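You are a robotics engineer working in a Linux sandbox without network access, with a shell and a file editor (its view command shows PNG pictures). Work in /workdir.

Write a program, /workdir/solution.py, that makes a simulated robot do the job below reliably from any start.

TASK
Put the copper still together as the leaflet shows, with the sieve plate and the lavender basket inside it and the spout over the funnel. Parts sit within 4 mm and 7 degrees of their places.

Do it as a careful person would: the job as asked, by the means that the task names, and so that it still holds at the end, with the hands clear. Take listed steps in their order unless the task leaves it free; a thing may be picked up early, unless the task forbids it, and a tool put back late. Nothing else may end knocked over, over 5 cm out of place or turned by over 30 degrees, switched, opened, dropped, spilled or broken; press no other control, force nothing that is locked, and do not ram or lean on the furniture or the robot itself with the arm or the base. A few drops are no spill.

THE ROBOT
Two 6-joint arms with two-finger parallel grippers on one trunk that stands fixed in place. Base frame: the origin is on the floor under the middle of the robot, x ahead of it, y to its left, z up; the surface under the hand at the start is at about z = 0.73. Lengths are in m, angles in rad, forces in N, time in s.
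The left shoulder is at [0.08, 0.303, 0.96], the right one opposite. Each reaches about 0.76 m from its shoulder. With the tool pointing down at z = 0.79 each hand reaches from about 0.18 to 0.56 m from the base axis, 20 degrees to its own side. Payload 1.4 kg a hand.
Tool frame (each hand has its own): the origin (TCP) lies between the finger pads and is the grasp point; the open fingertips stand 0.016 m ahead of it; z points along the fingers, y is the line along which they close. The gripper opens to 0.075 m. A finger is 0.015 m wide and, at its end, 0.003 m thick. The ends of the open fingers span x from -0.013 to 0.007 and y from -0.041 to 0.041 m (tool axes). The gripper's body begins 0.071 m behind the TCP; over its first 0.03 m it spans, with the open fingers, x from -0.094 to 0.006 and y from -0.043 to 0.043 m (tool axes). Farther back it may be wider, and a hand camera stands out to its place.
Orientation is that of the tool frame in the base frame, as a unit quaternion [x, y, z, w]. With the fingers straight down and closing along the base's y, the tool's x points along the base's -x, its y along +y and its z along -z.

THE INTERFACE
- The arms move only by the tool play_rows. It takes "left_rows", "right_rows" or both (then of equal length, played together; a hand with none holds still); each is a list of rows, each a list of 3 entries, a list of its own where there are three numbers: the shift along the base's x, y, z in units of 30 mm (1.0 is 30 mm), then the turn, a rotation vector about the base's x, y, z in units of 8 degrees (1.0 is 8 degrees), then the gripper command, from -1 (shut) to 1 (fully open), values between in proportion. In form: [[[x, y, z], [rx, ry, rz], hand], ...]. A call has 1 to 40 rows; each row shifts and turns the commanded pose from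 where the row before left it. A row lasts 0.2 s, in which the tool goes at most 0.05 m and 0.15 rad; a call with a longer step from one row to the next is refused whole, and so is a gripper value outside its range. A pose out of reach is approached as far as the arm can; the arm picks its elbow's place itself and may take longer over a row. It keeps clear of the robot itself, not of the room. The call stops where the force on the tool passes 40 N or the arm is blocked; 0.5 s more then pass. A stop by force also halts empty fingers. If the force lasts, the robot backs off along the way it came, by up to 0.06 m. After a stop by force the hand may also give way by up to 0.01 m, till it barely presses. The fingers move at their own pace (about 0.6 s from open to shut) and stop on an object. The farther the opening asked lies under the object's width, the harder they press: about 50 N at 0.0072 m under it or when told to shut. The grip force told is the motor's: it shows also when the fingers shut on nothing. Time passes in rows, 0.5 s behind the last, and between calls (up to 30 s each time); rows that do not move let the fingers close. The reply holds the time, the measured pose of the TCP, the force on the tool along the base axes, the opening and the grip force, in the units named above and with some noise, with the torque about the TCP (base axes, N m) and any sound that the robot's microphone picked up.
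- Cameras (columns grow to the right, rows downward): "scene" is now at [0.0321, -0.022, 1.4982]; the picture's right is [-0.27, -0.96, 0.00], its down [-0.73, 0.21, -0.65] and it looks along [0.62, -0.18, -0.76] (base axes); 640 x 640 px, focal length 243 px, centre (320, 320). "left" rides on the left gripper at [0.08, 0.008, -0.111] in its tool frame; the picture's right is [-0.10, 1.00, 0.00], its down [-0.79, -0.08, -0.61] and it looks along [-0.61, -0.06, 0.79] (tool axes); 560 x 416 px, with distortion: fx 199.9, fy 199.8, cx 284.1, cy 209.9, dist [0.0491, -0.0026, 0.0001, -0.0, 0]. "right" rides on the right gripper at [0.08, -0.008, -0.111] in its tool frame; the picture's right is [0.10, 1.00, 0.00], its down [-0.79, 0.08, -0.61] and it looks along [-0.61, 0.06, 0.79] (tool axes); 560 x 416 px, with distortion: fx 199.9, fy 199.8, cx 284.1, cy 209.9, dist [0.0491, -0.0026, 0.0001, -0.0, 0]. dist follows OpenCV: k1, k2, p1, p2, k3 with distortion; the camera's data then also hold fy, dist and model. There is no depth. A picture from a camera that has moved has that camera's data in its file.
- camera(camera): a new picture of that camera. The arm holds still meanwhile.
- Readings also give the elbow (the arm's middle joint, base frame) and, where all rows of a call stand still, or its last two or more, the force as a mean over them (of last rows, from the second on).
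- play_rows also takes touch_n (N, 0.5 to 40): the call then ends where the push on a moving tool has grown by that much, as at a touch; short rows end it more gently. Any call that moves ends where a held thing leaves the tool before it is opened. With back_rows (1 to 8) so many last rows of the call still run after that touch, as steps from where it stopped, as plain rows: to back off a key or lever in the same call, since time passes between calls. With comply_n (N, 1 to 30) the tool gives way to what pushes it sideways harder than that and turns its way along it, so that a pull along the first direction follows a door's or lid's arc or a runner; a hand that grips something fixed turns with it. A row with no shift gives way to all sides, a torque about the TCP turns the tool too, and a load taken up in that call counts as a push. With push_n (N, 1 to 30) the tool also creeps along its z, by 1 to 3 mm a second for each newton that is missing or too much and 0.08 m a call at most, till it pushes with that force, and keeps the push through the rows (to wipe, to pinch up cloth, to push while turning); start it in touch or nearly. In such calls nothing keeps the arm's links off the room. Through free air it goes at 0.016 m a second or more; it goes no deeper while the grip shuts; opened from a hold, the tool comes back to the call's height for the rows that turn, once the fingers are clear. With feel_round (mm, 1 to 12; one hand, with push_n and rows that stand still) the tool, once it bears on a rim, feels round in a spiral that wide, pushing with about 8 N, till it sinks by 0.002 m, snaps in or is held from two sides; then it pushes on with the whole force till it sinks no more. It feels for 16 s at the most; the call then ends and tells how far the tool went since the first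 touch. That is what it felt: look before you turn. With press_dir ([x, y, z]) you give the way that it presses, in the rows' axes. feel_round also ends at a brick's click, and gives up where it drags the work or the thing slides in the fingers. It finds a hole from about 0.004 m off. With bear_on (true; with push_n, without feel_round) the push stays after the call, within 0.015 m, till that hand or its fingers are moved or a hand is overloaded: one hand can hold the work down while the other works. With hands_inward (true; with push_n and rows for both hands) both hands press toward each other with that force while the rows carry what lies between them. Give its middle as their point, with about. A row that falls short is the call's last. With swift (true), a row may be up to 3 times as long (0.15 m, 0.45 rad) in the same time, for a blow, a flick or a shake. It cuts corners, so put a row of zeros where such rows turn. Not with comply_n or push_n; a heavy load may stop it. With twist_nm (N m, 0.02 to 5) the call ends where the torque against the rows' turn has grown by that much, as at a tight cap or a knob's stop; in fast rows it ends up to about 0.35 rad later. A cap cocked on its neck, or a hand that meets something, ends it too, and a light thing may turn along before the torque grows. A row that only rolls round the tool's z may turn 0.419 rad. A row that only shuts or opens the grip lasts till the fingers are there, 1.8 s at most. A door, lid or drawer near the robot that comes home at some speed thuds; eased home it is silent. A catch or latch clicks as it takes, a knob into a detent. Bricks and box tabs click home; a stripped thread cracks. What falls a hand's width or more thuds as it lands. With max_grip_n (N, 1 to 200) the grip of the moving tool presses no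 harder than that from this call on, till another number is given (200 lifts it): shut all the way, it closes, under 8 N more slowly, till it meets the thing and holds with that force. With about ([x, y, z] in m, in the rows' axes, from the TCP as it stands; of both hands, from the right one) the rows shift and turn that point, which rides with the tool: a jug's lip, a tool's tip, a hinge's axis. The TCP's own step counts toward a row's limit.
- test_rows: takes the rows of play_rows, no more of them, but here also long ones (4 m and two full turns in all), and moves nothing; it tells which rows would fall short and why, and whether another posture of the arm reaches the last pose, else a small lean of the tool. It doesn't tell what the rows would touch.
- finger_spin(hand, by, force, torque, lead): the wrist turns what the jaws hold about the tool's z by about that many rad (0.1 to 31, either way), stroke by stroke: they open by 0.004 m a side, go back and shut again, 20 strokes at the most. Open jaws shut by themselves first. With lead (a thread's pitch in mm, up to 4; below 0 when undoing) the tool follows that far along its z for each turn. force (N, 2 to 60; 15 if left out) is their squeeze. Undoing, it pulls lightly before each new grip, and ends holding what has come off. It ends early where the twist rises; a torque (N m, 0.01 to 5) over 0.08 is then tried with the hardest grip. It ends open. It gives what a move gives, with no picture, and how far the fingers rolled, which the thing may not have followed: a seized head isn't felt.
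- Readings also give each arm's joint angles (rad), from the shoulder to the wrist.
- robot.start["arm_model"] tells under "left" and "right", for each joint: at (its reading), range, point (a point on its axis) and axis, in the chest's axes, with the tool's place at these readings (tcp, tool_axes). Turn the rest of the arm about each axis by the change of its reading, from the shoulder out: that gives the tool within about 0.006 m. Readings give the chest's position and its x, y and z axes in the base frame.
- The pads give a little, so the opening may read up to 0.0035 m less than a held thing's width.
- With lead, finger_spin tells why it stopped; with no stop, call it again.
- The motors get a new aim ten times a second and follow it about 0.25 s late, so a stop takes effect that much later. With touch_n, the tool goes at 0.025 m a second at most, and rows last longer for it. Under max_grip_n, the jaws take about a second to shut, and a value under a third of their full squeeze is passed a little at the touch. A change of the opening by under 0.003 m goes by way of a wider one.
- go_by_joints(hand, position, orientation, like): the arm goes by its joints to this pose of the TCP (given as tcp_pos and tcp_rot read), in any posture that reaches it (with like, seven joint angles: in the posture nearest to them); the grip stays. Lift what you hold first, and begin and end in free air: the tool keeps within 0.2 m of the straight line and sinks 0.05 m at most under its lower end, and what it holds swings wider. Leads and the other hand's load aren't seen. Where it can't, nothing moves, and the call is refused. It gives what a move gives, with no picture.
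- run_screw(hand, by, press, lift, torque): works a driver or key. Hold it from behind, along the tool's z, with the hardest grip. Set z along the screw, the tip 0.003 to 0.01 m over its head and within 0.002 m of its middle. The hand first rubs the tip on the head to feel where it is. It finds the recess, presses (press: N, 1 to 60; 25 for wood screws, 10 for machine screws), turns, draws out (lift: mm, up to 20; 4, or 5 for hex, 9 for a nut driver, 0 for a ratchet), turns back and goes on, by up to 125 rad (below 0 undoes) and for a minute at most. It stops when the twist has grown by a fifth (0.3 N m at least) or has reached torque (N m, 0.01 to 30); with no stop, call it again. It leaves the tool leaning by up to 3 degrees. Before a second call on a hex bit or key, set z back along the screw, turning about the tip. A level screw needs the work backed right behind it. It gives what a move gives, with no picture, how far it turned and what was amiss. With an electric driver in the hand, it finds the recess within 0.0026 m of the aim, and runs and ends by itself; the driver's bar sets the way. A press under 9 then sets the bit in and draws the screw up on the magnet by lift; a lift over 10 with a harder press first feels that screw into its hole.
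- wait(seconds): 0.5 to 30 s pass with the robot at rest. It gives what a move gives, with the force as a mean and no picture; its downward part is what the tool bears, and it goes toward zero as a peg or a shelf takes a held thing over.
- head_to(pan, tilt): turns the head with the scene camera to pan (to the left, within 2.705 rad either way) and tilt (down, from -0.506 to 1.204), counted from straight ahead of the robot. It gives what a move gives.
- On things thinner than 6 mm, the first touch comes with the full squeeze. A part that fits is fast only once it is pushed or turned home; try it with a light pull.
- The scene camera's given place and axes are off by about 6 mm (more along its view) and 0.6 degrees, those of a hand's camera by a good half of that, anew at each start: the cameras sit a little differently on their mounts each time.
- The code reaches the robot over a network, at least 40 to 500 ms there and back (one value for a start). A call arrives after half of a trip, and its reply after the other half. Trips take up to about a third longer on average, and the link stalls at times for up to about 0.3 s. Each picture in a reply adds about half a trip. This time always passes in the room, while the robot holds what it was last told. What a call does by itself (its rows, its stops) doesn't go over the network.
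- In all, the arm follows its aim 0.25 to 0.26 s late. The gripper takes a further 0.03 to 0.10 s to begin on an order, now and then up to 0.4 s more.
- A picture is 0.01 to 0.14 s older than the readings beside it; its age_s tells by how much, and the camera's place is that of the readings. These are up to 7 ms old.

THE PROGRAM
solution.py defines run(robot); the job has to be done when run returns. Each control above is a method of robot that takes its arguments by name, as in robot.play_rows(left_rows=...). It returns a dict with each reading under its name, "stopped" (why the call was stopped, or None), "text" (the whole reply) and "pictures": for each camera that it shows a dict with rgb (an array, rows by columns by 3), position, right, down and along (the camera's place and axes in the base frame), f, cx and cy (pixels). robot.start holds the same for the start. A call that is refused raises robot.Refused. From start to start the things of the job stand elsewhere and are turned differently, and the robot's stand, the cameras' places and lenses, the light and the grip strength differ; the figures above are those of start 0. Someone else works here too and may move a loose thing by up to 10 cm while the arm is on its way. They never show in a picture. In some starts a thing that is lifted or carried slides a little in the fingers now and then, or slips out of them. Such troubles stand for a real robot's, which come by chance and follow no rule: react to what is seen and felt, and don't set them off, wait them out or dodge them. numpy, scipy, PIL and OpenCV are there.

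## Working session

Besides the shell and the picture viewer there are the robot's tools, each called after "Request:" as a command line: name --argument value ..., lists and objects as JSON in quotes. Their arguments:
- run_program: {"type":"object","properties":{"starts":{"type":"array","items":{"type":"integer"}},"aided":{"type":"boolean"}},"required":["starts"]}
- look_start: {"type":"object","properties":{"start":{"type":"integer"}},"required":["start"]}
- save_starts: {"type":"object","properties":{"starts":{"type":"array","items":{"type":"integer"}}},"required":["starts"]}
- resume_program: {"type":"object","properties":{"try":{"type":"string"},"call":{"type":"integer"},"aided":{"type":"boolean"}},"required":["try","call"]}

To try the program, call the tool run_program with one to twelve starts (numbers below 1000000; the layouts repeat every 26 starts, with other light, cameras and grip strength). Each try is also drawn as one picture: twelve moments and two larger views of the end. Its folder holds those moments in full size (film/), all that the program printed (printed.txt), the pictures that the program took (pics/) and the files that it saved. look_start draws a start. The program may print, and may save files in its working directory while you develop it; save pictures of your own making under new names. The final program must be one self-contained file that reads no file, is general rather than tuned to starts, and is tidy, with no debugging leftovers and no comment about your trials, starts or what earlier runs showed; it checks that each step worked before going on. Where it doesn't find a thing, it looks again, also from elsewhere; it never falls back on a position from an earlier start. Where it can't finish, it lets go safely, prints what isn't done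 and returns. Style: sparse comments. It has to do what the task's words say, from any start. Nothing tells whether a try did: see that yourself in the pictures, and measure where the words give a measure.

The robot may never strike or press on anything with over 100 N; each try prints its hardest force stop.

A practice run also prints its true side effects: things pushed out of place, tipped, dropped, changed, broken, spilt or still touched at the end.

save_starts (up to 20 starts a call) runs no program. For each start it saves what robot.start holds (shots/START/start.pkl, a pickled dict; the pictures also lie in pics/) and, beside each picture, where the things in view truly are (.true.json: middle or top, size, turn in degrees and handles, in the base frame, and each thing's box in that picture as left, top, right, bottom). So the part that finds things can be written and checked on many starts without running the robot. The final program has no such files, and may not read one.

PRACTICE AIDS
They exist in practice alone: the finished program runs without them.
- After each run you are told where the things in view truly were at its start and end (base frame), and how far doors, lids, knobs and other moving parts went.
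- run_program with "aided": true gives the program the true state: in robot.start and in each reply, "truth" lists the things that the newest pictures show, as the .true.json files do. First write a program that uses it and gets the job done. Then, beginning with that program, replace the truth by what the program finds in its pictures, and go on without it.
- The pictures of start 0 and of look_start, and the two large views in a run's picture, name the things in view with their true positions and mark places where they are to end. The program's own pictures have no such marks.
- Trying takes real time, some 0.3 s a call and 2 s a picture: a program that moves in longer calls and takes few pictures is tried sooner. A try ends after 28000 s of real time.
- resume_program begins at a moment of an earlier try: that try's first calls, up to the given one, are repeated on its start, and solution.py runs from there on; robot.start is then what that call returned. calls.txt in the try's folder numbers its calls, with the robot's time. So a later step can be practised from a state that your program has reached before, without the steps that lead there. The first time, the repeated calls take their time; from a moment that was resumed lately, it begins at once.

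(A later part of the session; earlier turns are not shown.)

```bash
cd /workdir; cat src/d_view.py; cat src/h_world.py
```

```text
# ---------------------------------------------------------------- pictures

GLARE = 0.4  # pixels by which the bright side of an edge spreads over the dark one

# Mean, spread and correlations of each material's log colour (R/G, G/B, G) relative to the table's.
MATERIALS = {
    COPPER: (0.54, 0.57, -0.73, 0.14, 0.18, 0.40, 0.85, -0.72, -0.59),
    BRASS: (0.21, 0.56, -0.34, 0.08, 0.22, 0.44, 0.83, -0.68, -0.49),
    BLUE: (-0.28, -0.33, -0.13, 0.08, 0.08, 0.22, 0.76, -0.34, 0),
    PURPLE: (0.19, -0.44, -0.67, 0.05, 0.08, 0.25, 0, 0, 0),
    BLACK: (0.01, -0.04, -1.3, 0.055, 0.07, 0.40, 0.69, 0, 0),
    WHITE: (0.02, 0, 0.24, 0.035, 0.04, 0.30, 0.6, 0, -0.3),
    STEEL: (0, -0.03, -0.08, 0.04, 0.05, 0.32, 0.75, 0, -0.2),
    PINE: (0.16, 0.19, -0.10, 0.046, 0.07, 0.22, 0.88, -0.47, -0.44),
    WALNUT: (0.13, 0.05, -0.45, 0.06, 0.06, 0.25, 0.86, -0.75, -0.65),
    GREY: (0, 0, 0, 0.038, 0.045, 0.16, 0.85, 0, 0),
    GREEN: (-0.38, 0.1, -0.5, 0.1, 0.06, 0.3, -0.3, 0.3, 0),
}
TINT_LOW, TINT_STEP, TINT_BINS = np.array([-1, -1, -3]), np.array([0.025, 0.025, 0.125]), np.array([88, 100, 36])


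def tints(rgb):
    r, g, b = np.moveaxis(np.log(rgb + np.float32(6)), -1, 0)
    return np.stack([r - g, g - b, g], -1)


def likeness_table():
    """For each material and tint: how well the material explains it, next to the one that does so best."""
    grid = (np.indices(TINT_BINS).reshape(3, -1).T + 0.5) * TINT_STEP + TINT_LOW
    density = np.full((len(MATERIALS) + 1, len(grid)), 0.02, np.float32)
    for colour, (*m, ab, al, bl) in MATERIALS.items():
        cov = np.array([[1, ab, al], [ab, 1, bl], [al, bl, 1]]) * np.outer(m[3:], m[3:])
        far = dot((grid - m[:3]) @ np.linalg.inv(cov), grid - m[:3])
        density[colour] = 0.07 * (1 + far / 5) ** -4 / np.sqrt(np.linalg.det(cov))
    density[ANY] = density.max(0)
    return density / (density + 0.1 * density[ANY]) * 1.1


LIKENESS = likeness_table()


class View:
    """One picture with its lens, and the camera pose that is believed for it."""

    def __init__(self, name, picture):
        self.name, self.rgb = name, np.ascontiguousarray(picture['rgb'][..., :3], np.uint8)
        u, _, v = np.linalg.svd(np.array([picture['right'], picture['down'], picture['along']], float).T)
        self.told = self.pose = frame(picture['position'], u @ v)
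        self.f = np.array([picture['f'], picture.get('fy', picture['f'])], float)
        self.c = np.array([picture['cx'], picture['cy']], float)
        self.k = np.array(picture.get('dist', (0, 0)), float)[:2]
        self.size = np.array(self.rgb.shape[1::-1])
        self.q, self.width, self.seen, self.fixed, self.blockers, self.white = {}, {}, {}, [], [], None

    def balance(self):
        """Takes the table's colour from the spots where it should be bare."""
        spots = np.mgrid[0.27:0.8:0.02, -0.5:0.3:0.02, TABLE:1].reshape(3, -1).T
        spots = spots[self.project(spots)[1]]
        spots = spots[~self.hidden(spots + MM * Z)]
        x, y = self.project(spots)[0].astype(int).T
        seen = tints(self.rgb[y, x] if len(spots) > 20 else self.rgb[::9, ::9].reshape(-1, 3))
        self.white = np.array([-0.04, -0.03, 4.9])
        for width in (2.5, 2, 1.5, 1, 1):
            weight = np.exp(-0.5 * norm((seen - self.white) / (0.04, 0.04, 0.25) / width, axis=1) ** 2) + 1e-12
            self.white = weight @ seen / weight.sum()

    def tint_bins(self, rgb):
        if self.white is None:
            self.balance()
        bins = ((tints(rgb) - self.white - TINT_LOW) / TINT_STEP).astype(int)
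        return np.ravel_multi_index(np.moveaxis(bins, -1, 0), TINT_BINS, 'clip').astype(np.int32)

    def project(self, points):
        """Pixels of world points, and whether they lie in the picture."""
        p = (points - self.pose[:3, 3]) @ self.pose[:3, :3]
        x = p[..., :2] / np.maximum(p[..., 2:], 1e-3)
        r2 = np.minimum(dot(x, x), 4)[..., None]
        pixels = x * (1 + r2 * (self.k[0] + r2 * self.k[1])) * self.f + self.c
        return pixels, (p[..., 2] > 0.02) & (pixels > 3).all(-1) & (pixels < self.size - 4).all(-1)

    def slope(self, points):
        """How the pixels of world points move with them, (n, 2, 3)."""
        p = (points - self.pose[:3, 3]) @ self.pose[:3, :3]
        x = p[:, :2] / p[:, 2:]
        r2 = dot(x, x)[:, None, None]
        lens = (1 + r2 * (self.k[0] + r2 * self.k[1])) * np.eye(2) \
            + 2 * (self.k[0] + 2 * r2 * self.k[1]) * x[:, :, None] * x[:, None]
        pinhole = np.concatenate([np.broadcast_to(np.eye(2), lens.shape), -x[:, :, None]], 2) / p[:, 2:, None]
        return self.f[:, None] * lens @ pinhole @ self.pose[:3, :3].T

    def may_show(self, shape, T):
        towards = apply(T, shape.centre) - self.pose[:3, 3]
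        distance = norm(towards)
        if distance < 1.2 * shape.radius:
            return True
        off_axis = np.arccos(towards @ self.pose[:3, 2] / distance)
        return off_axis < 1.05 + np.arcsin(shape.radius / distance) and shape.radius * self.f[0] > 4 * distance

    def hidden(self, points, skip=None):
        hidden = np.zeros(len(points), bool)
        for name, shape, T in self.blockers:
            if name != skip and len(points):
                back = inv(T)
                hidden |= shape.hides(apply(back, self.pose[:3, 3]), apply(back, points))
        return hidden


class Outline:
    """The edges of a shape as a view should show them, and the picture's edges found near them."""

    def __init__(self, view, shape, T, name=None, spacing=2.5, alone=False):
        eye = view.pose[:3, 3]
        self.view, self.range = view, norm(apply(T, shape.centre) - eye)
        step = max(spacing * self.range / view.f[0], shape.radius / 40)
        rows = shape.edges(apply(inv(T), eye), step)
        points = apply(T, rows[:, :3])
        keep = view.project(points)[1]
        if not alone:
            keep[keep] = ~view.hidden(points[keep] + 0.4 * MM * rows[keep, 9:12] @ T[:3, :3].T, name)
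        rows, points = rows[keep], points[keep]
        slope = view.slope(points)
        tangent = (slope @ (rows[:, 3:6] @ T[:3, :3].T)[..., None])[..., 0]
        side = (slope @ (rows[:, 6:9] @ T[:3, :3].T)[..., None])[..., 0]
        normal = unit(tangent[:, ::-1] * (1, -1))
        self.normal = normal * np.where(dot(normal, side) < 0, -1, 1)[:, None]
        self.rows, self.points, self.pixels = rows, points, view.project(points)[0]
        self.weight = np.minimum(norm(tangent, axis=1) * step / spacing, 1)
        pull = np.einsum('ni,nij->nj', self.normal, slope)
        self.jacobian = np.hstack([pull, cross(points, pull)])

    def __len__(self):
        return len(self.points)

    def search(self, reach, count=4):
        """Keeps the strongest edges across each sample within `reach` pixels, with their plausibility."""
        offsets = np.arange(-reach - 0.5, reach + 0.6, 0.5)
        at = (self.pixels[:, None] + self.normal[:, None] * offsets[:, None]).astype(np.float32)
        gx, gy = (cv2.remap(g, at, None, cv2.INTER_CUBIC) for g in gradients(self.view))
        nx, ny = self.normal.T[:, :, None, None].astype(np.float32)
        across, along = norm(gx * nx + gy * ny, axis=2), norm(gy * nx - gx * ny, axis=2)
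        before, middle, after = across[:, :-2], across[:, 1:-1], across[:, 2:]
        strength = np.maximum(middle - 1.5 * along[:, 1:-1], 0) * (middle > before) * (middle >= after)
        best = np.argsort(-strength / (1 + abs(offsets[1:-1]) / reach), axis=1)[:, :count]
        before, middle, after, strength = (np.take_along_axis(a, best, 1) for a in (before, middle, after, strength))
        peak = np.clip((after - before) / (2 * middle - before - after + 1e-6), -2, 2)
        self.found = offsets[1:-1][best] + 0.25 * peak
        at = self.pixels[:, None] + self.normal[:, None] * self.found[..., None]
        near, far = (cv2.remap(self.view.rgb, (at + s * self.normal[:, None]).astype(np.float32), None,
                               cv2.INTER_LINEAR).astype(int) for s in (-1.5, 1.5))
        self.found += GLARE * (far - near).sum(2) / ((far + near).sum(2) + 3)
        self.trust = strength / (strength + 6)
        for rgb, colour in ((near, self.rows[:, 12:13]), (far, self.rows[:, 13:14])):
            self.trust *= 0.12 + 0.88 * LIKENESS[colour.astype(int), self.view.tint_bins(rgb)]
        return self

    def match(self, moved, blur):
        """For samples moved by so many pixels: how sure each has an edge, and how far on that edge lies."""
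        miss = self.found - moved[:, None]
        share = self.trust * np.exp(-0.5 * (miss / np.reshape(blur, (-1, 1))) ** 2)
        total = share.sum(1)
        return self.weight * total / (total + 0.15), (share * miss).sum(1) / (total + 1e-9)

    def support(self, moved=0.0, blur=0.8):
        return self.match(moved + np.zeros(len(self)), blur)[0].sum() / (self.weight.sum() + 1e-9)


@functools.lru_cache(6)
def gradients(view):
    image = view.rgb.astype(np.float32)
    image = cv2.GaussianBlur(image + 0.7 * (image - image.mean(2, keepdims=True)), (0, 0), 0.5)
    return cv2.Scharr(image, -1, 1, 0) / 32, cv2.Scharr(image, -1, 0, 1) / 32


# ---------------------------------------------------------------- the world as believed

DEBUG = False  #dev
BOARDS = ('boiler board', 'cooler board')
SURE = 0.42  # share of a thing's edges that a picture must confirm
FLOORS = {'boiler board': (0.012, 0.008), 'cooler board': (0.016, 0.004), 'base': (0.016,)}
SLOTS = {'pillar': (-0.07, -0.105, 0.004), 'swan': (0, 0.112, 0.007)}  # their holders on the cooler board
RECESSES = [(-0.052, 0.092, 0.03), (0.052, 0.092, 0.02), (0.052, -0.005, 0.02)]
HIDDEN_BY = {'burner': 'stove', 'sieve': 'column', 'basket': 'helmet'}
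WOBBLY = ('funnel', 'thermometer')
REVERSIBLE = ('stove', 'pillar')
TOWER = ('stove', 'boiler', 'column', 'helmet')


@functools.cache
def attitudes(name, upright):
    """The rotations in which a part is looked for: standing, or else leaning and lying."""
    if upright:
        return spins(24) if name == 'swan' else spins(6, np.pi / 2) if name == 'pillar' else spins(1)
    if name == 'swan':
        return [R @ side for side in SWAN_SIDES for R in spins(36)]
    return [R @ turns(1, tilt * DEG) for tilt in [20, 40] + rest_tilts(name)[:-1 if name in REVERSIBLE else None]
            for R in spins(max(int(20 * np.sin(tilt * DEG)), 1))]


def faintness(name, T):
    """The share of its edges that a thing loses in the shadow of what it lies on."""
    return 0.05 * (name == 'swan' and tilt_of(T) > 1)


def straightened(shape, T):
    return frame(apply(T, shape.centre), turns(2, yaw_of(T))) @ frame(-shape.centre)


def spun(name, target, like):
    """The target pose, turned as the part's symmetry allows to come nearest to another pose."""
    ways, spin = PARTS[name].ways, yaw_of(inv(target) @ like)
    return target @ flat(0, 0, 0, spin - (wrap(spin, 2 * np.pi / ways) if ways else 0))


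def bearers(name):
    return [PARTS[name].parent] + ['coil'] * (name == 'swan')


def drawn(name):
    """A part's place on the base by the drawing."""
    return drawn(PARTS[name].parent) + PARTS[name].seat if name in PARTS else np.zeros(3)


class World:
    def __init__(self):
        self.belief, self.cloth, self.seated, self.misses = Belief(), np.zeros((0, 3)), set(), []
        self.log = {}  #dev

    def arm(self, hand):
        return Arm(hand, self.belief.stand(hand))

    def layout(self, view):
        """Name, shape and pose of all that a view may show. A name that ends in a colon only hides things."""
        belief = self.belief
        return [(name, SHAPES[name], belief.world(name)) for name in belief.pose] + self.robot_layout(view)

    def robot_layout(self, view):
        layout = [('platform:', PLATFORM, np.eye(4))]
        for hand in HANDS:
            T, own = self.belief.tool(hand), view.name == hand
            layout += [(f'{hand}:{side}' if own else ':', shape, T @ frame(Y * side * view.width[hand] / 2))
                       for side, shape in FINGERS.items()] + [(':', PALM, T)]
            if not own:
                arm = Tube(limbs(hand, self.belief.joints(hand)) / MM, LIMB_RADIUS / MM, ANY)
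                layout += [(':', CAMERAS[hand], T), (':', Shape(arm, step=0.06), np.eye(4))]
        return layout

    def observe(self, view):
        """Fits the belief to a picture. Where that leaves most of it unexplained, the arm may not be as believed."""
        belief, before = self.belief, copy.deepcopy(vars(self.belief))
        view.seen = belief.observe(view, self.layout)
        if view.name in HANDS and self.clarity(view.seen) < 0.48:
            first = dict(vars(belief)), dict(vars(view))
            vars(belief).update(before)
            belief.loosen(view.name, ARM_UPSET)
            view.seen = belief.observe(view, self.layout)
            print('relock %.2f -> %.2f' % (self.clarity(first[1]['seen']), self.clarity(view.seen))) if DEBUG else 0  #dev
            if not max(self.clarity(first[1]['seen']) + 0.1, 0.52) < self.clarity(view.seen) < 1:
                vars(belief).update(first[0])
                vars(view).update(first[1])
        view.fixed = [entry for entry in view.blockers if ':' in entry[0] or entry[0] in belief.holder]

    def clarity(self, seen):
        """The share of the resting things' edges that was found; 1 if there are too few to judge by."""
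        resting_ = [value for name, value in seen.items() if ':' not in name and name not in self.belief.holder]
        support, edges = np.reshape(resting_, (-1, 2)).T
        return support @ edges / edges.sum() if edges.sum() - edges.max(initial=0) > 50 else 1

    def find_lean(self, name, view):
        """A top-heavy part may have tipped to any side in its seat."""
        belief, shape = self.belief, SHAPES[name]
        view.pose, view.blockers = belief.camera(view), [entry for entry in self.layout(view) if entry[0] != name]
        T = belief.pose[name]
        A = lever(T[:3, 3] - apply(T, shape.centre))
        starts = [T] + [nudged(T, np.r_[0, 0, 0, 7 * DEG * R[0]]) for R in spins(8)]
        fits = [fit(shape, U, A @ resting(1, 1, 0.5, 2) @ A.T, [view]) for U in starts]
        belief.pose[name] = max(fits, key=lambda f: f[1] - 0.2 * norm(difference(f[0], T)))[0]

    def review(self, views):
        """Goes through the pictures again, now that more is known of what they show."""
        belief, now = self.belief, dict(self.belief.q)
        belief.forget_certainty()
        for name, T in belief.pose.items():
            belief.reset(name, self.doubt(name, T))
        for view in views:
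            for hand in HANDS:
                belief.advance(hand, view.q[hand])
            self.observe(view)
        for hand in HANDS:
            belief.advance(hand, now[hand])

    @staticmethod
    def doubt(name, T):
        if name not in PARTS:
            return resting(15, 3)
        return resting(3, 10, 2) if tilt_of(T) < 1e-3 else loose(3, 8)

    def explain(self, clues, without=()):
< truncated lines 300-365 >
...2] - spot) < 0.03], False
        for board in FLOORS.keys() & self.belief.pose.keys():
            beyond = (abs(apply(inv(self.belief.pose[board]), np.r_[spot, 0])) - SHAPES[board].cloud.max(0))[:2].max()
            heights += FLOORS[board] * int(beyond < 0.025)
            inside |= beyond < -0.025
        return sorted(set(heights + [0] * (not inside)))

    def collides(self, name, T):
        if self.ready_for(name) and norm(self.goal(name)[:3, 3] - T[:3, 3]) < 0.02:
            return False
        points, pose = apply(T, SHAPES[name].cloud[::7]), self.belief.pose
        if any(SHAPES[n].pieces[0].distance(apply(inv(pose[n]) @ T, SHAPES[name].centre)) < 2 * MM
               for n in FLOORS if n in pose):
            return True
        return any(norm(apply(U, SHAPES[n].centre) - points.mean(0)) < 0.1
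                   and (SHAPES[n].distance(apply(inv(U), points)) < -2 * MM).mean() > 0.05
                   for n, U in self.resting_parts().items() if n != name)

    def polish(self, name, T, clues):
        """Fits a part once more, finds the bucket's spout, and sets it straight if it seems to stand."""
        shape = SHAPES[name]
        clues = best_views(clues, apply(T, shape.centre), 6)
        if name == 'bucket':
            options = [T @ frame(R=R) for R in spins(60)]
            T = max(options, key=lambda U: sum(c.scan(shape, U, np.zeros((1, 3)))[0] for c in clues))
        views = [c.view for c in clues]
        T, support, _ = fit(shape, T, loose(3, 10), views)
        if name == 'swan' and tilt_of(T) > 20 * DEG:
            T, support = self.refit_swan(T, views)
        if tilt_of(T) < 20 * DEG:
            U, standing, _ = fit(shape, straightened(shape, T), resting(3, 10, 3), views)
            if standing > support - 0.04 or tilt_of(T) < 4 * DEG:
                return straightened(shape, U), standing
        return T, support

    def refit_swan(self, T, views):
        """A fallen swan neck also nearly fits when slid along its bow or sunk into its shadow."""
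        shape, bow = SHAPES['swan'], frame((-0.019, 0, 0.002))
        for angles in (np.arange(-18, 19, 6), (-3, 0, 3)):
            slid = T @ bow @ frame(R=turns(1, np.array(angles) * DEG)) @ inv(bow)
            lying = [toppled('swan', U) for U in slid]
            lying = [shifted(U, (TABLE + floor - apply(U, shape.cloud)[:, 2].min()) * Z)
                     for U in lying for floor in self.floors('swan', apply(U, shape.centre)[:2])]
            fits = [fit(shape, U, loose(3, 6), views) for U in [*slid, *lying]]
            T, support, _ = max(fits, key=lambda f: f[1] * np.sqrt(f[2]))
        return T, support

    def find_parts(self, names, clues, least=0.0):
        """Accepts the clearest finds first, so that their pixels no longer mislead the search for the rest."""
        belief, tried, pool = self.belief, {(name, upright): [] for name in names for upright in (True, False)}, []
        for upright, count, bar in ((True, 2, 0.56), (True, 2, 0.56), (True, 3, 0.53), (False, 2, 0.5), (True, 6, 0.47),
                                    (False, 3, 0.44), (False, 3, 0.38)):
            missing = [name for name in names if name not in belief.pose and bar > least]
            if missing:
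                self.explain(clues)
            for name in missing:
                shape, before = TUB if name == 'bucket' else SHAPES[name], tried[name, upright]
                spots = [] if before else [home[:2] for home in self.homes(name)]
                if not (spots and upright and name in SLOTS):
                    heights = shape.centre[2] + np.array([0, 0.014] if upright else [-0.01, 0.004])
                    spots += seeds(shape, clues, self.places(0.005, heights), count, before)
                before += spots
                found = candidates(shape, clues, spots, attitudes(name, upright), functools.partial(self.floors, name),
                                   loose(3, 6 if upright else 12), count + 1)
                pool += [(support, self.distrust(name, T), name, T) for support, _, T in found if support > 0.3]
            for support, distrust, name, T in sorted(pool, key=lambda entry: entry[1] - entry[0]):
                wanted = name in missing and name not in belief.pose
                if wanted and support - distrust > bar - 0.08 and not self.collides(name, T):
                    T, better = self.polish(name, T, clues)
                    if max(support, better) - distrust > bar:
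                        belief.put(name, T, self.doubt(name, T))
                        self.log[name] = (support, better, bar)  #dev

    def distrust(self, name, T):
        """Grows each time that a closer look did not show the part at this place."""
        misses = sum(n == name and norm(apply(T - U, SHAPES[n].centre)) < 0.015 for n, U in self.misses)
        return 0.05 * misses - faintness(name, T)

    def find_cloth(self, clues):
        """Models green cloth as a mound over its footprint."""
        self.explain(clues)
        places = self.places(0.003, [0.01])[:, :, 0]
        green = ground_map(clues, places, LIKENESS[GREEN] ** 2, False) > 0.5
        green = cv2.morphologyEx(green.astype(np.uint8), cv2.MORPH_OPEN, np.ones((5, 5)))
        depth = cv2.distanceTransform(green, cv2.DIST_L2, 3)
        self.cloth = (places + Z * np.minimum(0.003 * 1.6 * depth, 0.11)[..., None])[depth > 0]

    def terrain(self, without=(), floor=TABLE):
        """The obstacles. What was lost from sight may still be about where it was."""
        belief = self.belief
        points = [apply(T, SHAPES[name].cloud) for name, T in (dict(self.misses) | belief.pose).items()
                  if name not in (*without, 'table', *belief.holder)]
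        y = belief.pose['table'][1, 3] if 'table' in belief.pose else -0.03
        trunk = np.array(rectangle(-0.03, 0, 0.11, 0.09)), 2
        wall = np.array(rectangle(0.35, y - 0.62, 0.55, 0.05)), 2
        cabinet = np.array(rectangle(0.45, y + 0.7, 0.45, 0.05)), 0.95
        return Terrain(np.vstack(points + [self.cloth]), [trunk, wall, cabinet], floor)

    def free_spots(self, name, terrain, count=14):
        """Level spots with room for a part, well spread, away from the base and the table's edge."""
        belief, reach = self.belief, SHAPES[name].radius
        spots = grid(belief.pose['table'][:2, 3], (0.31, 0.49), 0.01, [0]).reshape(-1, 3)
        ring = np.vstack([spins(16)[:, 0] * r for r in np.linspace(0, 0.8 * reach + 0.006, 6)])
        heights = terrain.layers[0, terrain.cells(spots[:, None] + ring)]
        spots[:, 2] = heights[:, 0]
        good = (np.ptp(heights, axis=1) < MM) & (spots[:, 2] < TABLE + 0.02)
        good &= SHAPES['base'].distance(apply(inv(belief.pose['base']), spots)) > reach + 0.02
        for x, y, r in RECESSES * ('boiler board' in belief.pose):
            for side in (1, -1):
                good &= norm(spots - apply(belief.pose['boiler board'], side * np.array([x, y, 0])), axis=1) > r + reach
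        spots = spots[good & (np.min([norm(spots - root(hand), axis=1) for hand in HANDS], 0) < 0.58)]
        room = terrain.room(spots * (1, 1, 0) + (TABLE + 0.051) * Z)
        merit = room - 0.05 * norm(spots[:, :2] - (0.38, -0.05), axis=1)
        chosen = []
        while len(chosen) < count and len(spots):
            chosen.append(spots[merit.argmax()])
            far = norm(spots - chosen[-1], axis=1) > 0.06
            spots, merit = spots[far], merit[far]
        return chosen

    def swivels(self, terrain):
        """Poses of the swan neck with its inlet on the holder's post and its outlet in the hole or on level ground."""
        slot, inlet = self.belief.pose['cooler board'] @ frame(SLOTS['swan']), frame((-0.06, 0, 0.065))
        poses, cloud = [slot], SHAPES['swan'].cloud
        for R in spins(12)[1:]:
            pivot = slot @ inlet @ frame(R=R)
            ground = terrain.layers[0, terrain.cells(apply(pivot, 0.12 * X + 0.016 * spins(8)[:, 0]))]
            T = pivot @ frame(R=turns(1, (slot[2, 3] - ground.max()) / 0.12)) @ inv(inlet)
            clear = terrain.room(apply(T, cloud[(cloud[:, 0] > -0.04) & (cloud[:, 2] > 9 * MM)])).min() > 6 * MM
            on_table = (abs(apply(T, 0.06 * X) - self.belief.pose['table'][:3, 3])[:2] < (0.32, 0.5)).all()
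            poses += [T] * int(np.ptp(ground) < MM and ground.max() < TABLE + 0.02 and clear and on_table)
        return poses

    def stopovers(self, name, T, terrain, shunned=None):
        """Batches of ways to put a part down for a while, as its poses at release and at rest, the plainest first."""
        def away(point):
            return shunned is None or norm((point - shunned)[:2]) > 0.14

        def way(release, rest, R, spot):
            pose = standing(name, R @ release, spot)
            return pose, pose if rest is release else standing(name, R @ rest, spot)

        if name == 'swan' and 'cooler board' in self.belief.pose:
            yield [(pose, pose) for pose in self.swivels(terrain) if away(pose[:3, 3])]
        spots = [spot for spot in self.free_spots(name, terrain) if away(spot)]
        for group in relay_attitudes(name, T):
            for some in [spots[:5], spots[5:]] if sum(yaws for _, _, yaws in group) > 8 else [spots]:
                yield [way(release, rest, R, spot)
                       for release, rest, yaws in group for spot in some for R in spins(yaws)]

    def plan(self, name, wanted, shunned=None, whim=0, without=()):
        """The next carry of a part: with room to spare if that goes well enough, else tight or by a makeshift grip."""
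        T, terrain, plans = self.belief.pose[name], self.terrain([name, *without]), []
        goal, arms = self.goal(name) if wanted else None, [self.arm(hand) for hand in HANDS]
        for makeshift, spare in itertools.product((False, True)[:2 - len(without)], (ROOMY, TIGHT)):
            stopovers = self.stopovers(name, T, terrain, shunned)
            plan = plan_transfer(grasps_of(name, makeshift), T, goal, arms, terrain, stopovers, spare, whim)
            plans += [plan._replace(cost=plan.cost + 4 * (spare == TIGHT))] if plan else []
            if any(plan.cost < (30 if spare == ROOMY and not makeshift else 45) for plan in plans):
                break
            T = T @ flat(0, 0, 0, 0 if PARTS[name].ways else np.pi / AROUND)
        return min(plans, key=lambda plan: plan.cost, default=None)

    def crowder(self, name):
        """The nearest loose part without which this one could be taken."""
        parts = self.resting_parts()
        distances = {n: norm((T - parts[name])[:2, 3]) for n, T in parts.items() if n != name and n not in self.seated}
        return next((n for n in sorted(distances, key=distances.get)[:3] if self.plan(name, True, without=[n])), None)

    def resting_parts(self):
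        return {name: T for name, T in self.belief.pose.items() if name in PARTS and name not in self.belief.holder}

    def ready_for(self, name):
        return 'base' in self.belief.pose and all(self.in_place(n) for n in bearers(name) if n != 'base')

    def seat(self, name):
        """Where a part belongs on the parts under it."""
        pose, part = self.belief.pose, PARTS[name]
        yaw, parent = yaw_of(pose['base']), pose[part.parent]
        if name == 'swan':
            inlet, outlet = apply(parent, 0.056 * Z), apply(pose['coil'], 0.078 * Z)
            return flat(*(inlet + outlet)[:2] / 2, parent[2, 3] + part.seat[2], np.arctan2(*(outlet - inlet)[1::-1]))
        if name == 'bucket':
            yaw += wrap(yaw_of(parent) - yaw, np.pi / 2) / 2
        return flat(*apply(parent, part.seat), yaw)

    def astray(self, name, T):
        return (T[:3, 3] - apply(self.belief.pose['base'], drawn(name))) * (1, 1, 0)

    def goal(self, name):
        """A part's seat, whose play is used to get back towards the drawing."""
        seat = self.seat(name)
        astray = self.astray(name, seat) * (name in (*TOWER, 'sieve', 'basket', 'funnel'))
        return shifted(seat, -unit(astray) * min(0.7 * norm(astray), 0.9 * MM))

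    def misfit(self, name):
        """The twist from a part's seat to where it is, about its middle."""
        T, centre = self.belief.world(name), frame(SHAPES[name].centre)
        return difference(T @ centre, spun(name, self.seat(name), T) @ centre)

    def fault(self, name):
        """How far a part is from its seat and from the drawing, as a share of what is allowed."""
        off, astray = self.misfit(name), self.astray(name, self.belief.world(name))
        return max(norm(off[:3]) / (3.5 * MM), norm(off[3:]) / DEG / (4.5 if name in WOBBLY else 6),
                   norm(astray) / MM / (3.2 if name in TOWER else 4.5))

    def in_place(self, name):
        return name in self.seated and name in self.resting_parts() and self.ready_for(name) and self.fault(name) < 1.6

    def inside(self, name):
        """Whether a part seems to be down in its seat, rather than beside it or on its rim."""
        off = self.misfit(name)
        return norm(off[:2]) < 5 * MM and abs(off[2]) < 2.8 * MM and norm(off[3:]) < (12 if name in WOBBLY else 5) * DEG

    def settle(self, name, limit=1.0):
        """A part that is seen to stand about straight stands exactly so, in its seat or on a known floor."""
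        T = self.belief.pose[name]
        self.seated.discard(name)
        if self.ready_for(name) and self.inside(name):
            noise = resting(0.7, 99, 0.4, 5) if name in WOBBLY else resting(2, 99, 0.4, 0.7)
            self.belief.expect(name, spun(name, self.seat(name), T), noise, PARTS[name].parent)
            if self.fault(name) < limit:
                self.seated.add(name)
        elif tilt_of(T) < 2.5 * DEG:
            holders = [home[2] for home in self.homes(name) if norm(home - T[:3, 3]) < 0.008]
            z = min(holders or TABLE + np.array(self.floors(name, T[:2, 3])), key=lambda z: abs(z - T[2, 3]))
            if holders or abs(z - T[2, 3]) < 2.5 * MM:
                self.belief.expect(name, flat(*T[:2, 3], z, yaw_of(T)), resting(99, 99, 0.3, 0.3))

    def covered(self, name):
        """Whether a seated part bears or hides a later one, which then vouches for it."""
        later = [n for n in PARTS if name in bearers(n) or HIDDEN_BY.get(name) == n]
        return name in self.seated and any(map(self.in_place, later))

    def blocker(self, name):
        """The highest of the later parts that stand over this part or over its seat."""
        parts, order = self.resting_parts(), list(PARTS)
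        own = [apply(T, SHAPES[name].cloud[::5]) for T in (self.belief.world(name), self.goal(name))]
        zone = Terrain(np.vstack(own) * (1, 1, -1), floor=-9)
        clouds = {n: apply(T, SHAPES[n].cloud[::5]) for n, T in parts.items() if order.index(n) > order.index(name)}
        over = [n for n, cloud in clouds.items() if (cloud[:, 2] > -zone.layers[1, zone.cells(cloud)]).any()]
        return max(over, key=lambda n: clouds[n][:, 2].max(), default=None)
```

```bash
cd /workdir; cat src/j_task.py | head -330
```

```text
# ---------------------------------------------------------------- the job

SQUEEZE = {'flask': 16, 'funnel': 16, 'basket': 16, 'thermometer': 16, 'pillar': 40}
TIPS = {'stove': -4, 'bucket': -4, 'swan': 0}  # degrees by which a part leans as it is drawn in; sockets lean back
HIGH = TABLE + 0.095  # above every loose part, wherever it may have got to
DANGLE = 0.03  # how much lower than believed a part may hang once it has shifted in the fingers
PATIENCE = 14


class Setback(Exception):
    """A step did not work out; the state of things must be looked at anew."""


def slide_spread(tool, down, turn, astray=0.3):
    """How a held thing may have moved between the pads, as a twist in the tool's frame."""
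    cov = variances(np.array([astray, 0.2, astray]) * MM, np.array([0.5, turn, 0.5]) * DEG)
    gravity = tool[2, :3] * (1, 0, 1)
    cov[:3, :3] += np.outer(gravity, gravity) * (down * MM) ** 2
    return cov


class Builder:
    def __init__(self, robot):
        self.world = World()
        self.belief = self.world.belief
        self.rig = Rig(robot, self.belief)
        self.parked, self.doubted, self.tries, self.checked = set(), set(), collections.Counter(), False
        self.origin, self.spare, self.gripped, self.clearness, self.unsure = None, ROOMY, 0.0, 0.0, False
        self.trace = []  #dev

    # Moving

    def held(self, hand):
        return next((name for name, holder in self.belief.holder.items() if holder == hand), None)

    def load(self, hand):
        name = self.held(hand)
        if not name:
            return NOTHING
        cloud = apply(self.belief.pose[name], thinned(SHAPES[name].cloud, 7 * MM))
        return np.vstack([cloud, cloud - DANGLE * self.belief.tool(hand)[2, :3]]) if self.unsure else cloud

    def span(self, hand):
        return self.rig.width(hand) if self.held(hand) else self.rig.opening[hand]

    def guard(self, hand, stopped):
        name = self.held(hand)
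        if name and self.rig.width(hand) < 3 * MM:
            self.belief.drop(name)
            raise Setback(f'the {name} slipped out of the fingers')
        if stopped:
            raise Setback(f'the {hand} arm was stopped: {stopped}')

    def travel(self, hand, q, floor=TABLE):
        self.park(other(hand))
        belief, arm = self.belief, self.world.arm(hand)
        route = arm.route(self.world.terrain(floor=floor), belief.joints(hand), q, self.span(hand), self.load(hand))
        if route is None and floor > TABLE:
            self.travel(hand, q)
        elif route is None:
            raise Setback(f'no clear way for the {hand} arm')
        else:
            self.parked.discard(hand)
            self.guard(hand, self.rig.follow(hand, [belief.reading_for(hand, q) for q in route]))

    def park(self, hand):
        if hand not in self.parked:
            self.travel(hand, PARK[hand], HIGH)
            self.parked.add(hand)

    def glide(self, hand, T):
        """A short straight move of the real tool to a pose."""
        start, q = self.rig.pose(hand), self.belief.reading_for(hand, self.world.arm(hand).joints(T)[0])
        twist = difference(forward(hand, q), start)
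        shares = np.linspace(0, 1, int(max(norm(twist[:3]) / 0.012, norm(twist[3:]) / 0.06) + 2.8))[1:]
        self.guard(hand, self.rig.play(hand, [nudged(start, twist * s * (2 - s)) for s in shares]))

    def hover(self, hand, T):
        return self.world.arm(hand).hover(self.world.terrain(), T, self.span(hand), self.load(hand))

    def joints_over(self, hand, T):
        return self.world.arm(hand).joints(self.hover(hand, T))[0]

    def rise(self, hand):
        self.glide(hand, self.hover(hand, self.belief.tool(hand)))

    def height(self, hand, T, point):
        return (apply(self.belief.tool(hand), point) - apply(T, point))[2]

    def steer(self, hand, T, point, sink, gain=0.6):
        """One step down that takes out a share of the error by which a point of the tool misses its place at T."""
        now = self.belief.tool(hand) @ frame(point)
        twist = difference(T @ frame(point), now) * gain * (1, 1, 0, 0.4, 0.4, 0.4) - sink * np.eye(6)[2]
        self.glide(hand, nudged(now, twist) @ frame(-point))

    def approach(self, hand, T, point, low, high):
        """Sinks steadily to a height over T. With the joints' friction, a hand that turns back jumps sideways."""
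        for _ in range(14):
            height = self.height(hand, T, point)
            if low < height < high:
                break
            step = 0.7 * (height - max(low, high - 3 * MM))
            self.steer(hand, T, point, np.clip(step, 1.5 * MM, max(4 * MM, step / 2)) if step > 0 else step - MM)

    def press(self, hand, T, point, mouth, push=0.0):
        """Sinks in short steps until the load bears on something. Returns its height over T and the force."""
        free, stalls, gap = self.rig.push(hand) - push, 0, self.height(hand, T, point)
        for _ in range(30):
            push, down = self.rig.push(hand) - free, gap < 2 * MM
            if gap < -6 * MM or push > (1.3 if down else 2.5) or stalls > (1 if down else 2):
                break
            sink = 8 * MM if 0.012 < gap < mouth - 5 * MM and push < 1 and not stalls else 3.5 * MM
            self.steer(hand, T, point, sink, 0.6 if gap > mouth - 2 * MM else 0.15)
            gap, before = self.height(hand, T, point), gap
            stalls = stalls + 1 if before - gap < 1.2 * MM else 0
            self.trace.append('%.1f/%.1f' % (gap * 1e3, self.rig.push(hand) - free))  #dev
            if before - gap > 2.5 * MM and self.rig.push(hand) - free < 0.8:
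                free += 0.4 * (self.rig.push(hand) - free)
        return gap, self.rig.push(hand) - free

    def draw_in(self, hand, T, point, way, push):
        """Draws a load lightly along the rim that bears it till it drops in, and straightens it. Returns the force."""
        free, start = self.rig.push(hand) - push, self.belief.tool(hand) @ frame(point)
        rim = self.height(hand, T, point)
        for step in range(1, 9):
            if self.height(hand, T, point) < max(rim - 2.2 * MM, 2.5 * MM):
                break
            sink = np.clip(1.5 - (self.rig.push(hand) - free), -2, 2) * MM
            self.steer(hand, shifted(start, 1.2 * MM * step * way) @ frame(-point), point, sink, 0.8)
            self.trace.append('>%.1f/%.1f' % (self.height(hand, T, point) * 1e3, self.rig.push(hand) - free))  #dev
        self.glide(hand, frame(apply(self.belief.tool(hand), point) - MM * Z, T[:3, :3]) @ frame(-point))
        self.trace.append('|%.1f/%.1f' % (self.height(hand, T, point) * 1e3, self.rig.push(hand) - free))  #dev
        return self.rig.push(hand) - free

    # Looking

    def look(self, camera):
        view, world = self.rig.photo(camera), self.world
        world.observe(view)
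        for name, (support, edges) in view.seen.items():
            if name in ('base', *world.resting_parts()) and edges > 30 and support < 0.26 and not world.covered(name):
                self.doubted.add(name)
        return view

    def overview(self):
        """Finds the table and the large things on it with the head's camera. Returns its last picture."""
        world, known = self.world, self.belief.pose
        for pan, tilt in ((-0.2, 1.0), (0.1, 0.9), (-0.5, 0.9), (-0.2, 0.95)):
            self.rig.turn_head(pan, tilt)
            view = self.rig.photo('scene')
            view.fixed = view.blockers = world.robot_layout(view)
            clues = [Clues(view)]
            if world.find_fixtures(clues):
                break
        if 'table' not in known:
            raise Setback('the table was not found')
        world.find_boards(clues)
        world.find_cloth(clues)
        return view

    def sweep(self, hand):
        """Pictures from well above this hand's side of the table."""
        front, left = self.belief.pose['table'][:2, 3] + (-0.35, 0.53)
        columns = {'left': (left - 0.14, max(left - 0.4, 0)), 'right': (min(left - 0.66, -0.1), max(left - 0.92, -0.6))}
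        views = []
        for y, order in zip(columns[hand], (1, -1)):
            for ahead, lean in ((0.1, 0), (0.17, 20), (0.27, 30))[::order]:
                x = max(front + ahead, 0.25 + ahead / 4)
                azimuth = np.arctan2(y - root(hand)[1], x - root(hand)[0]) / 2
                q, margin = inverse(hand, frame((x, y, TABLE + 0.19), pointing(azimuth, lean * DEG)))
                if margin > 0.03 and not self.rig.follow(hand, [q], 0.04):
                    views.append(self.rig.photo(hand))
        self.rig.follow(hand, [PARK[hand]], 0.04)
        return views

    def survey(self):
        world = self.world
        for hand in HANDS:
            self.rig.follow(hand, [PARK[hand]])
            self.parked.add(hand)
        views = [self.overview(), *self.sweep('left'), *self.sweep('right'), self.rig.photo('scene')]
        world.review(views)
        world.review(views)
        clues = [Clues(view) for view in views]
        world.find_fixtures(clues)
        world.find_boards(clues)
        world.review(views)
        world.find_cloth(clues)
        world.find_parts(list(PARTS), clues)
        world.review(views)
        for name in world.resting_parts():
            world.settle(name)

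    def vantage(self, hand, point, near, earlier):
        """Joint angles for a clear picture of a point from well above the loose parts, unlike the earlier ones."""
        arm, terrain = self.world.arm(hand), self.world.terrain(floor=HIGH)
        azimuth, lean, back = np.mgrid[0:360:15, -20:61:20, 70:200:30].reshape(3, -1)
        tools = frame(point, pointing(azimuth * DEG, lean * DEG)) @ frame(np.outer(back * MM, -Z))
        q, margin = arm.joints(tools)
        eyes = (tools @ MOUNT[hand])[:, :3, 3]
        sight, cost = unit(eyes - point), norm((q - near) * EFFORT, axis=1) + back / 100
        for before in (unit(view.pose[:3, 3] - point) for view in earlier):
            cost += 3 * np.maximum(sight @ before, 0) ** 4 + 2 * (unit(sight[:, :2]) @ unit(before[:2])) ** 4
        good = np.flatnonzero(margin > 0.1)
        good = good[arm.room(terrain, q[good], self.span(hand), self.load(hand)) > 0.012]
        others = [(SHAPES[name], inv(T)) for name, T in self.world.resting_parts().items()
                  if norm(apply(T, SHAPES[name].centre) - point) > 0.02]
        for k in good[np.argsort(cost[good])[:40]]:
            spots = point + 0.015 * sight[k] + 0.012 * spins(4)[:, 0]
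            hidden = [shape.hides(apply(T, eyes[k]), apply(T, spots)).mean() for shape, T in others]
            cost[k] += 5 * max(hidden, default=0)
        return q[good[cost[good].argmin()]] if len(good) else None

    def view_of(self, point, earlier, hand=None, near=None):
        """One more picture of a point, by the given hand or the nearer one."""
        first = hand or next(iter(HANDS.keys() - self.parked), 'left' if point[1] > 0 else 'right')
        for hand in (first, other(first)):
            q = self.vantage(hand, point, self.belief.joints(hand) if near is None else near, earlier)
            if q is not None:
                self.travel(hand, q, HIGH)
                return self.look(hand)
        return self.view_from_head()

    def view_from_head(self):
        for hand in HANDS:
            self.park(hand)
        return self.look('scene')

    def inspect(self, name, views=(), needed=2, hand=None, near=None):
        """Confirms from different sides where a resting thing is, or else counts it as lost."""
        world, belief, views = self.world, self.belief, list(views)
        expected = belief.pose[name]
        point = apply(expected, SHAPES[name].centre * (1, 1, 1.4))
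        while len(views) < 3:
            views.append(self.view_of(point, views, hand, near))
            self.note('inspect', name, views[-1])  #dev
            support, edges = np.array([view.seen.get(name, (0, 0)) for view in views]).T
            bar = (0.5 if len(views) < 3 else SURE) - faintness(name, expected)
            if len(views) >= needed and edges.max() > 22 and support @ edges > bar * edges.sum():
                break
            near = None
        else:
            world.misses.append((name, expected))
            belief.drop(name)
            self.note('LOST', name)  #dev
        self.doubted.discard(name)
        if name in world.resting_parts():
            world.settle(name, 1.1 if name in world.seated else min(0.6 + 0.1 * self.tries[name], 1.1))
            self.note('fault %.2f' % world.fault(name) if world.ready_for(name) else 'fault -', name)  #dev

    def find(self, names, views, least):
        """Returns the things that these pictures do not show."""
        clues = [Clues(view) for view in views]
        if 'base' in names and self.world.find_fixtures(clues, ['base']):
            self.world.follow_base()
        self.world.find_parts([name for name in names if name in PARTS], clues, least)
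        self.note('found %s' % {n: np.round(self.world.log.get(n, 0), 2).tolist() for n in names if n in self.belief.pose}, names[0])  #dev
        return [name for name in names if name not in self.belief.pose]

    def search(self, names):
        """Looks for lost things: where they were last, then all over the table, each time from other places."""
        world, belief = self.world, self.belief
        rng, views = np.random.default_rng(max(self.tries[name] for name in names)), []
        for name in [name for name in names if name in belief.last_seen][:2]:
            centre, around = apply(belief.last_seen[name], SHAPES[name].centre), []
            points = [np.r_[centre[:2] + rng.normal(size=2) * 0.01, TABLE + 0.03]] * 3
            if name in PARTS and world.ready_for(name) and norm((world.seat(name)[:3, 3] - centre)[:2]) < 0.03:
                points = [apply(world.seat(name), SHAPES[name].centre)] * 2 + points[:2]
            for point in points:
                around.append(self.view_of(point, around))
                self.note('search', name, around[-1])  #dev
            views += around
        names = self.find(names, views, 0.45) if views else names
        if not names:
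            return
        for ahead, aside in itertools.product((-0.2, 0), (0.36, 0.12, -0.12, -0.36)):
            x, y = belief.pose['table'][:2, 3] + (ahead, aside * (1 if ahead else -1)) + rng.normal(size=2) * 0.03
            point = np.array([np.clip(x, 0.28, 0.62), y, TABLE + 0.04])
            views.append(self.view_of(point, views[-1:], 'left' if y > 0 else 'right'))
        names = self.find(names, views + [self.view_from_head()], 0)
        if names:
            raise Setback('not found: ' + ', '.join(names))

    # Handling

    def slide(self, name, *spread):
        A = lever(-self.belief.pose[name][:3, 3])
        self.belief.loosen(name, A @ slide_spread(self.belief.tool(self.belief.holder[name]), *spread) @ A.T)

    def refit_load(self, name, view, support):
        """Searches for the held part between the pads. Tells whether it was found to have slid."""
        belief, shape, options = self.belief, SHAPES[name], []
        tool, before = belief.tool(view.name), belief.world(name)
        view.blockers = [entry for entry in view.blockers if entry[0] != name]
        slides = itertools.product((0, 4, 8, 13, 19), (0, -7, 7, -15, 15, -25, 25, -38, 38))
        for down, turn in [*slides, (-6, 0), (-13, 0), (-20, 0)]:
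            T = tool @ frame(-down * MM * unit(tool[2, :3] * (1, 0, 1)), turns(1, turn * DEG)) @ belief.pose[name]
            A = lever(tool[:3, 3] - apply(T, shape.centre)) @ both(tool)
            T, better, _ = fit(shape, T, A @ slide_spread(tool, 3, 5, 0.7) @ A.T, [view])
            options.append((better - 0.15 * norm(difference(T, before)), T))
        merit, T = max(options, key=lambda option: option[0])
        self.note('slide? %.2f -> %.2f %s' % (support, merit, np.round(difference(T, before) * ([1e3] * 3 + [1 / DEG] * 3), 1)), name)  #dev
        if merit < max(support + 0.04, 0.4):
            return False
        belief.pose[name] = inv(tool) @ T
        self.slide(name, 2, 3, 1)
        return True

    def look_at_load(self, name, *spread):
        hand = self.belief.holder[name]
        self.slide(name, *spread)
        view = self.look(hand)
        support, edges = view.seen.get(name, (0, 0))
        if edges > 30 and support < max(self.clearness - 0.1, 0.5) and self.refit_load(name, view, support):
            support, edges = self.look(hand).seen.get(name, (0, 0))
        self.clearness = support
        regripped = abs(self.rig.width(hand) - self.gripped) > 3 * MM
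        self.unsure = edges > 35 and support < 0.36 or regripped and support < 0.55

    def pick(self, name, grasp, plan):
        belief, rig, hand = self.belief, self.rig, plan.hand
        self.travel(hand, self.joints_over(hand, belief.pose[name] @ grasp))
        for height in (6 * MM, 0):
            self.clearness, edges = self.look(hand).seen.get(name, (0, 0))
            self.note('hover' if height else 'at grasp', name, self.last_view, difference(belief.tool(hand), belief.pose[name] @ grasp))  #dev
            if edges > 30 and self.clearness < 0.36 - faintness(name, belief.pose[name]):
                self.doubted.add(name)
                raise Setback(f'the {name} is not where it was')
```

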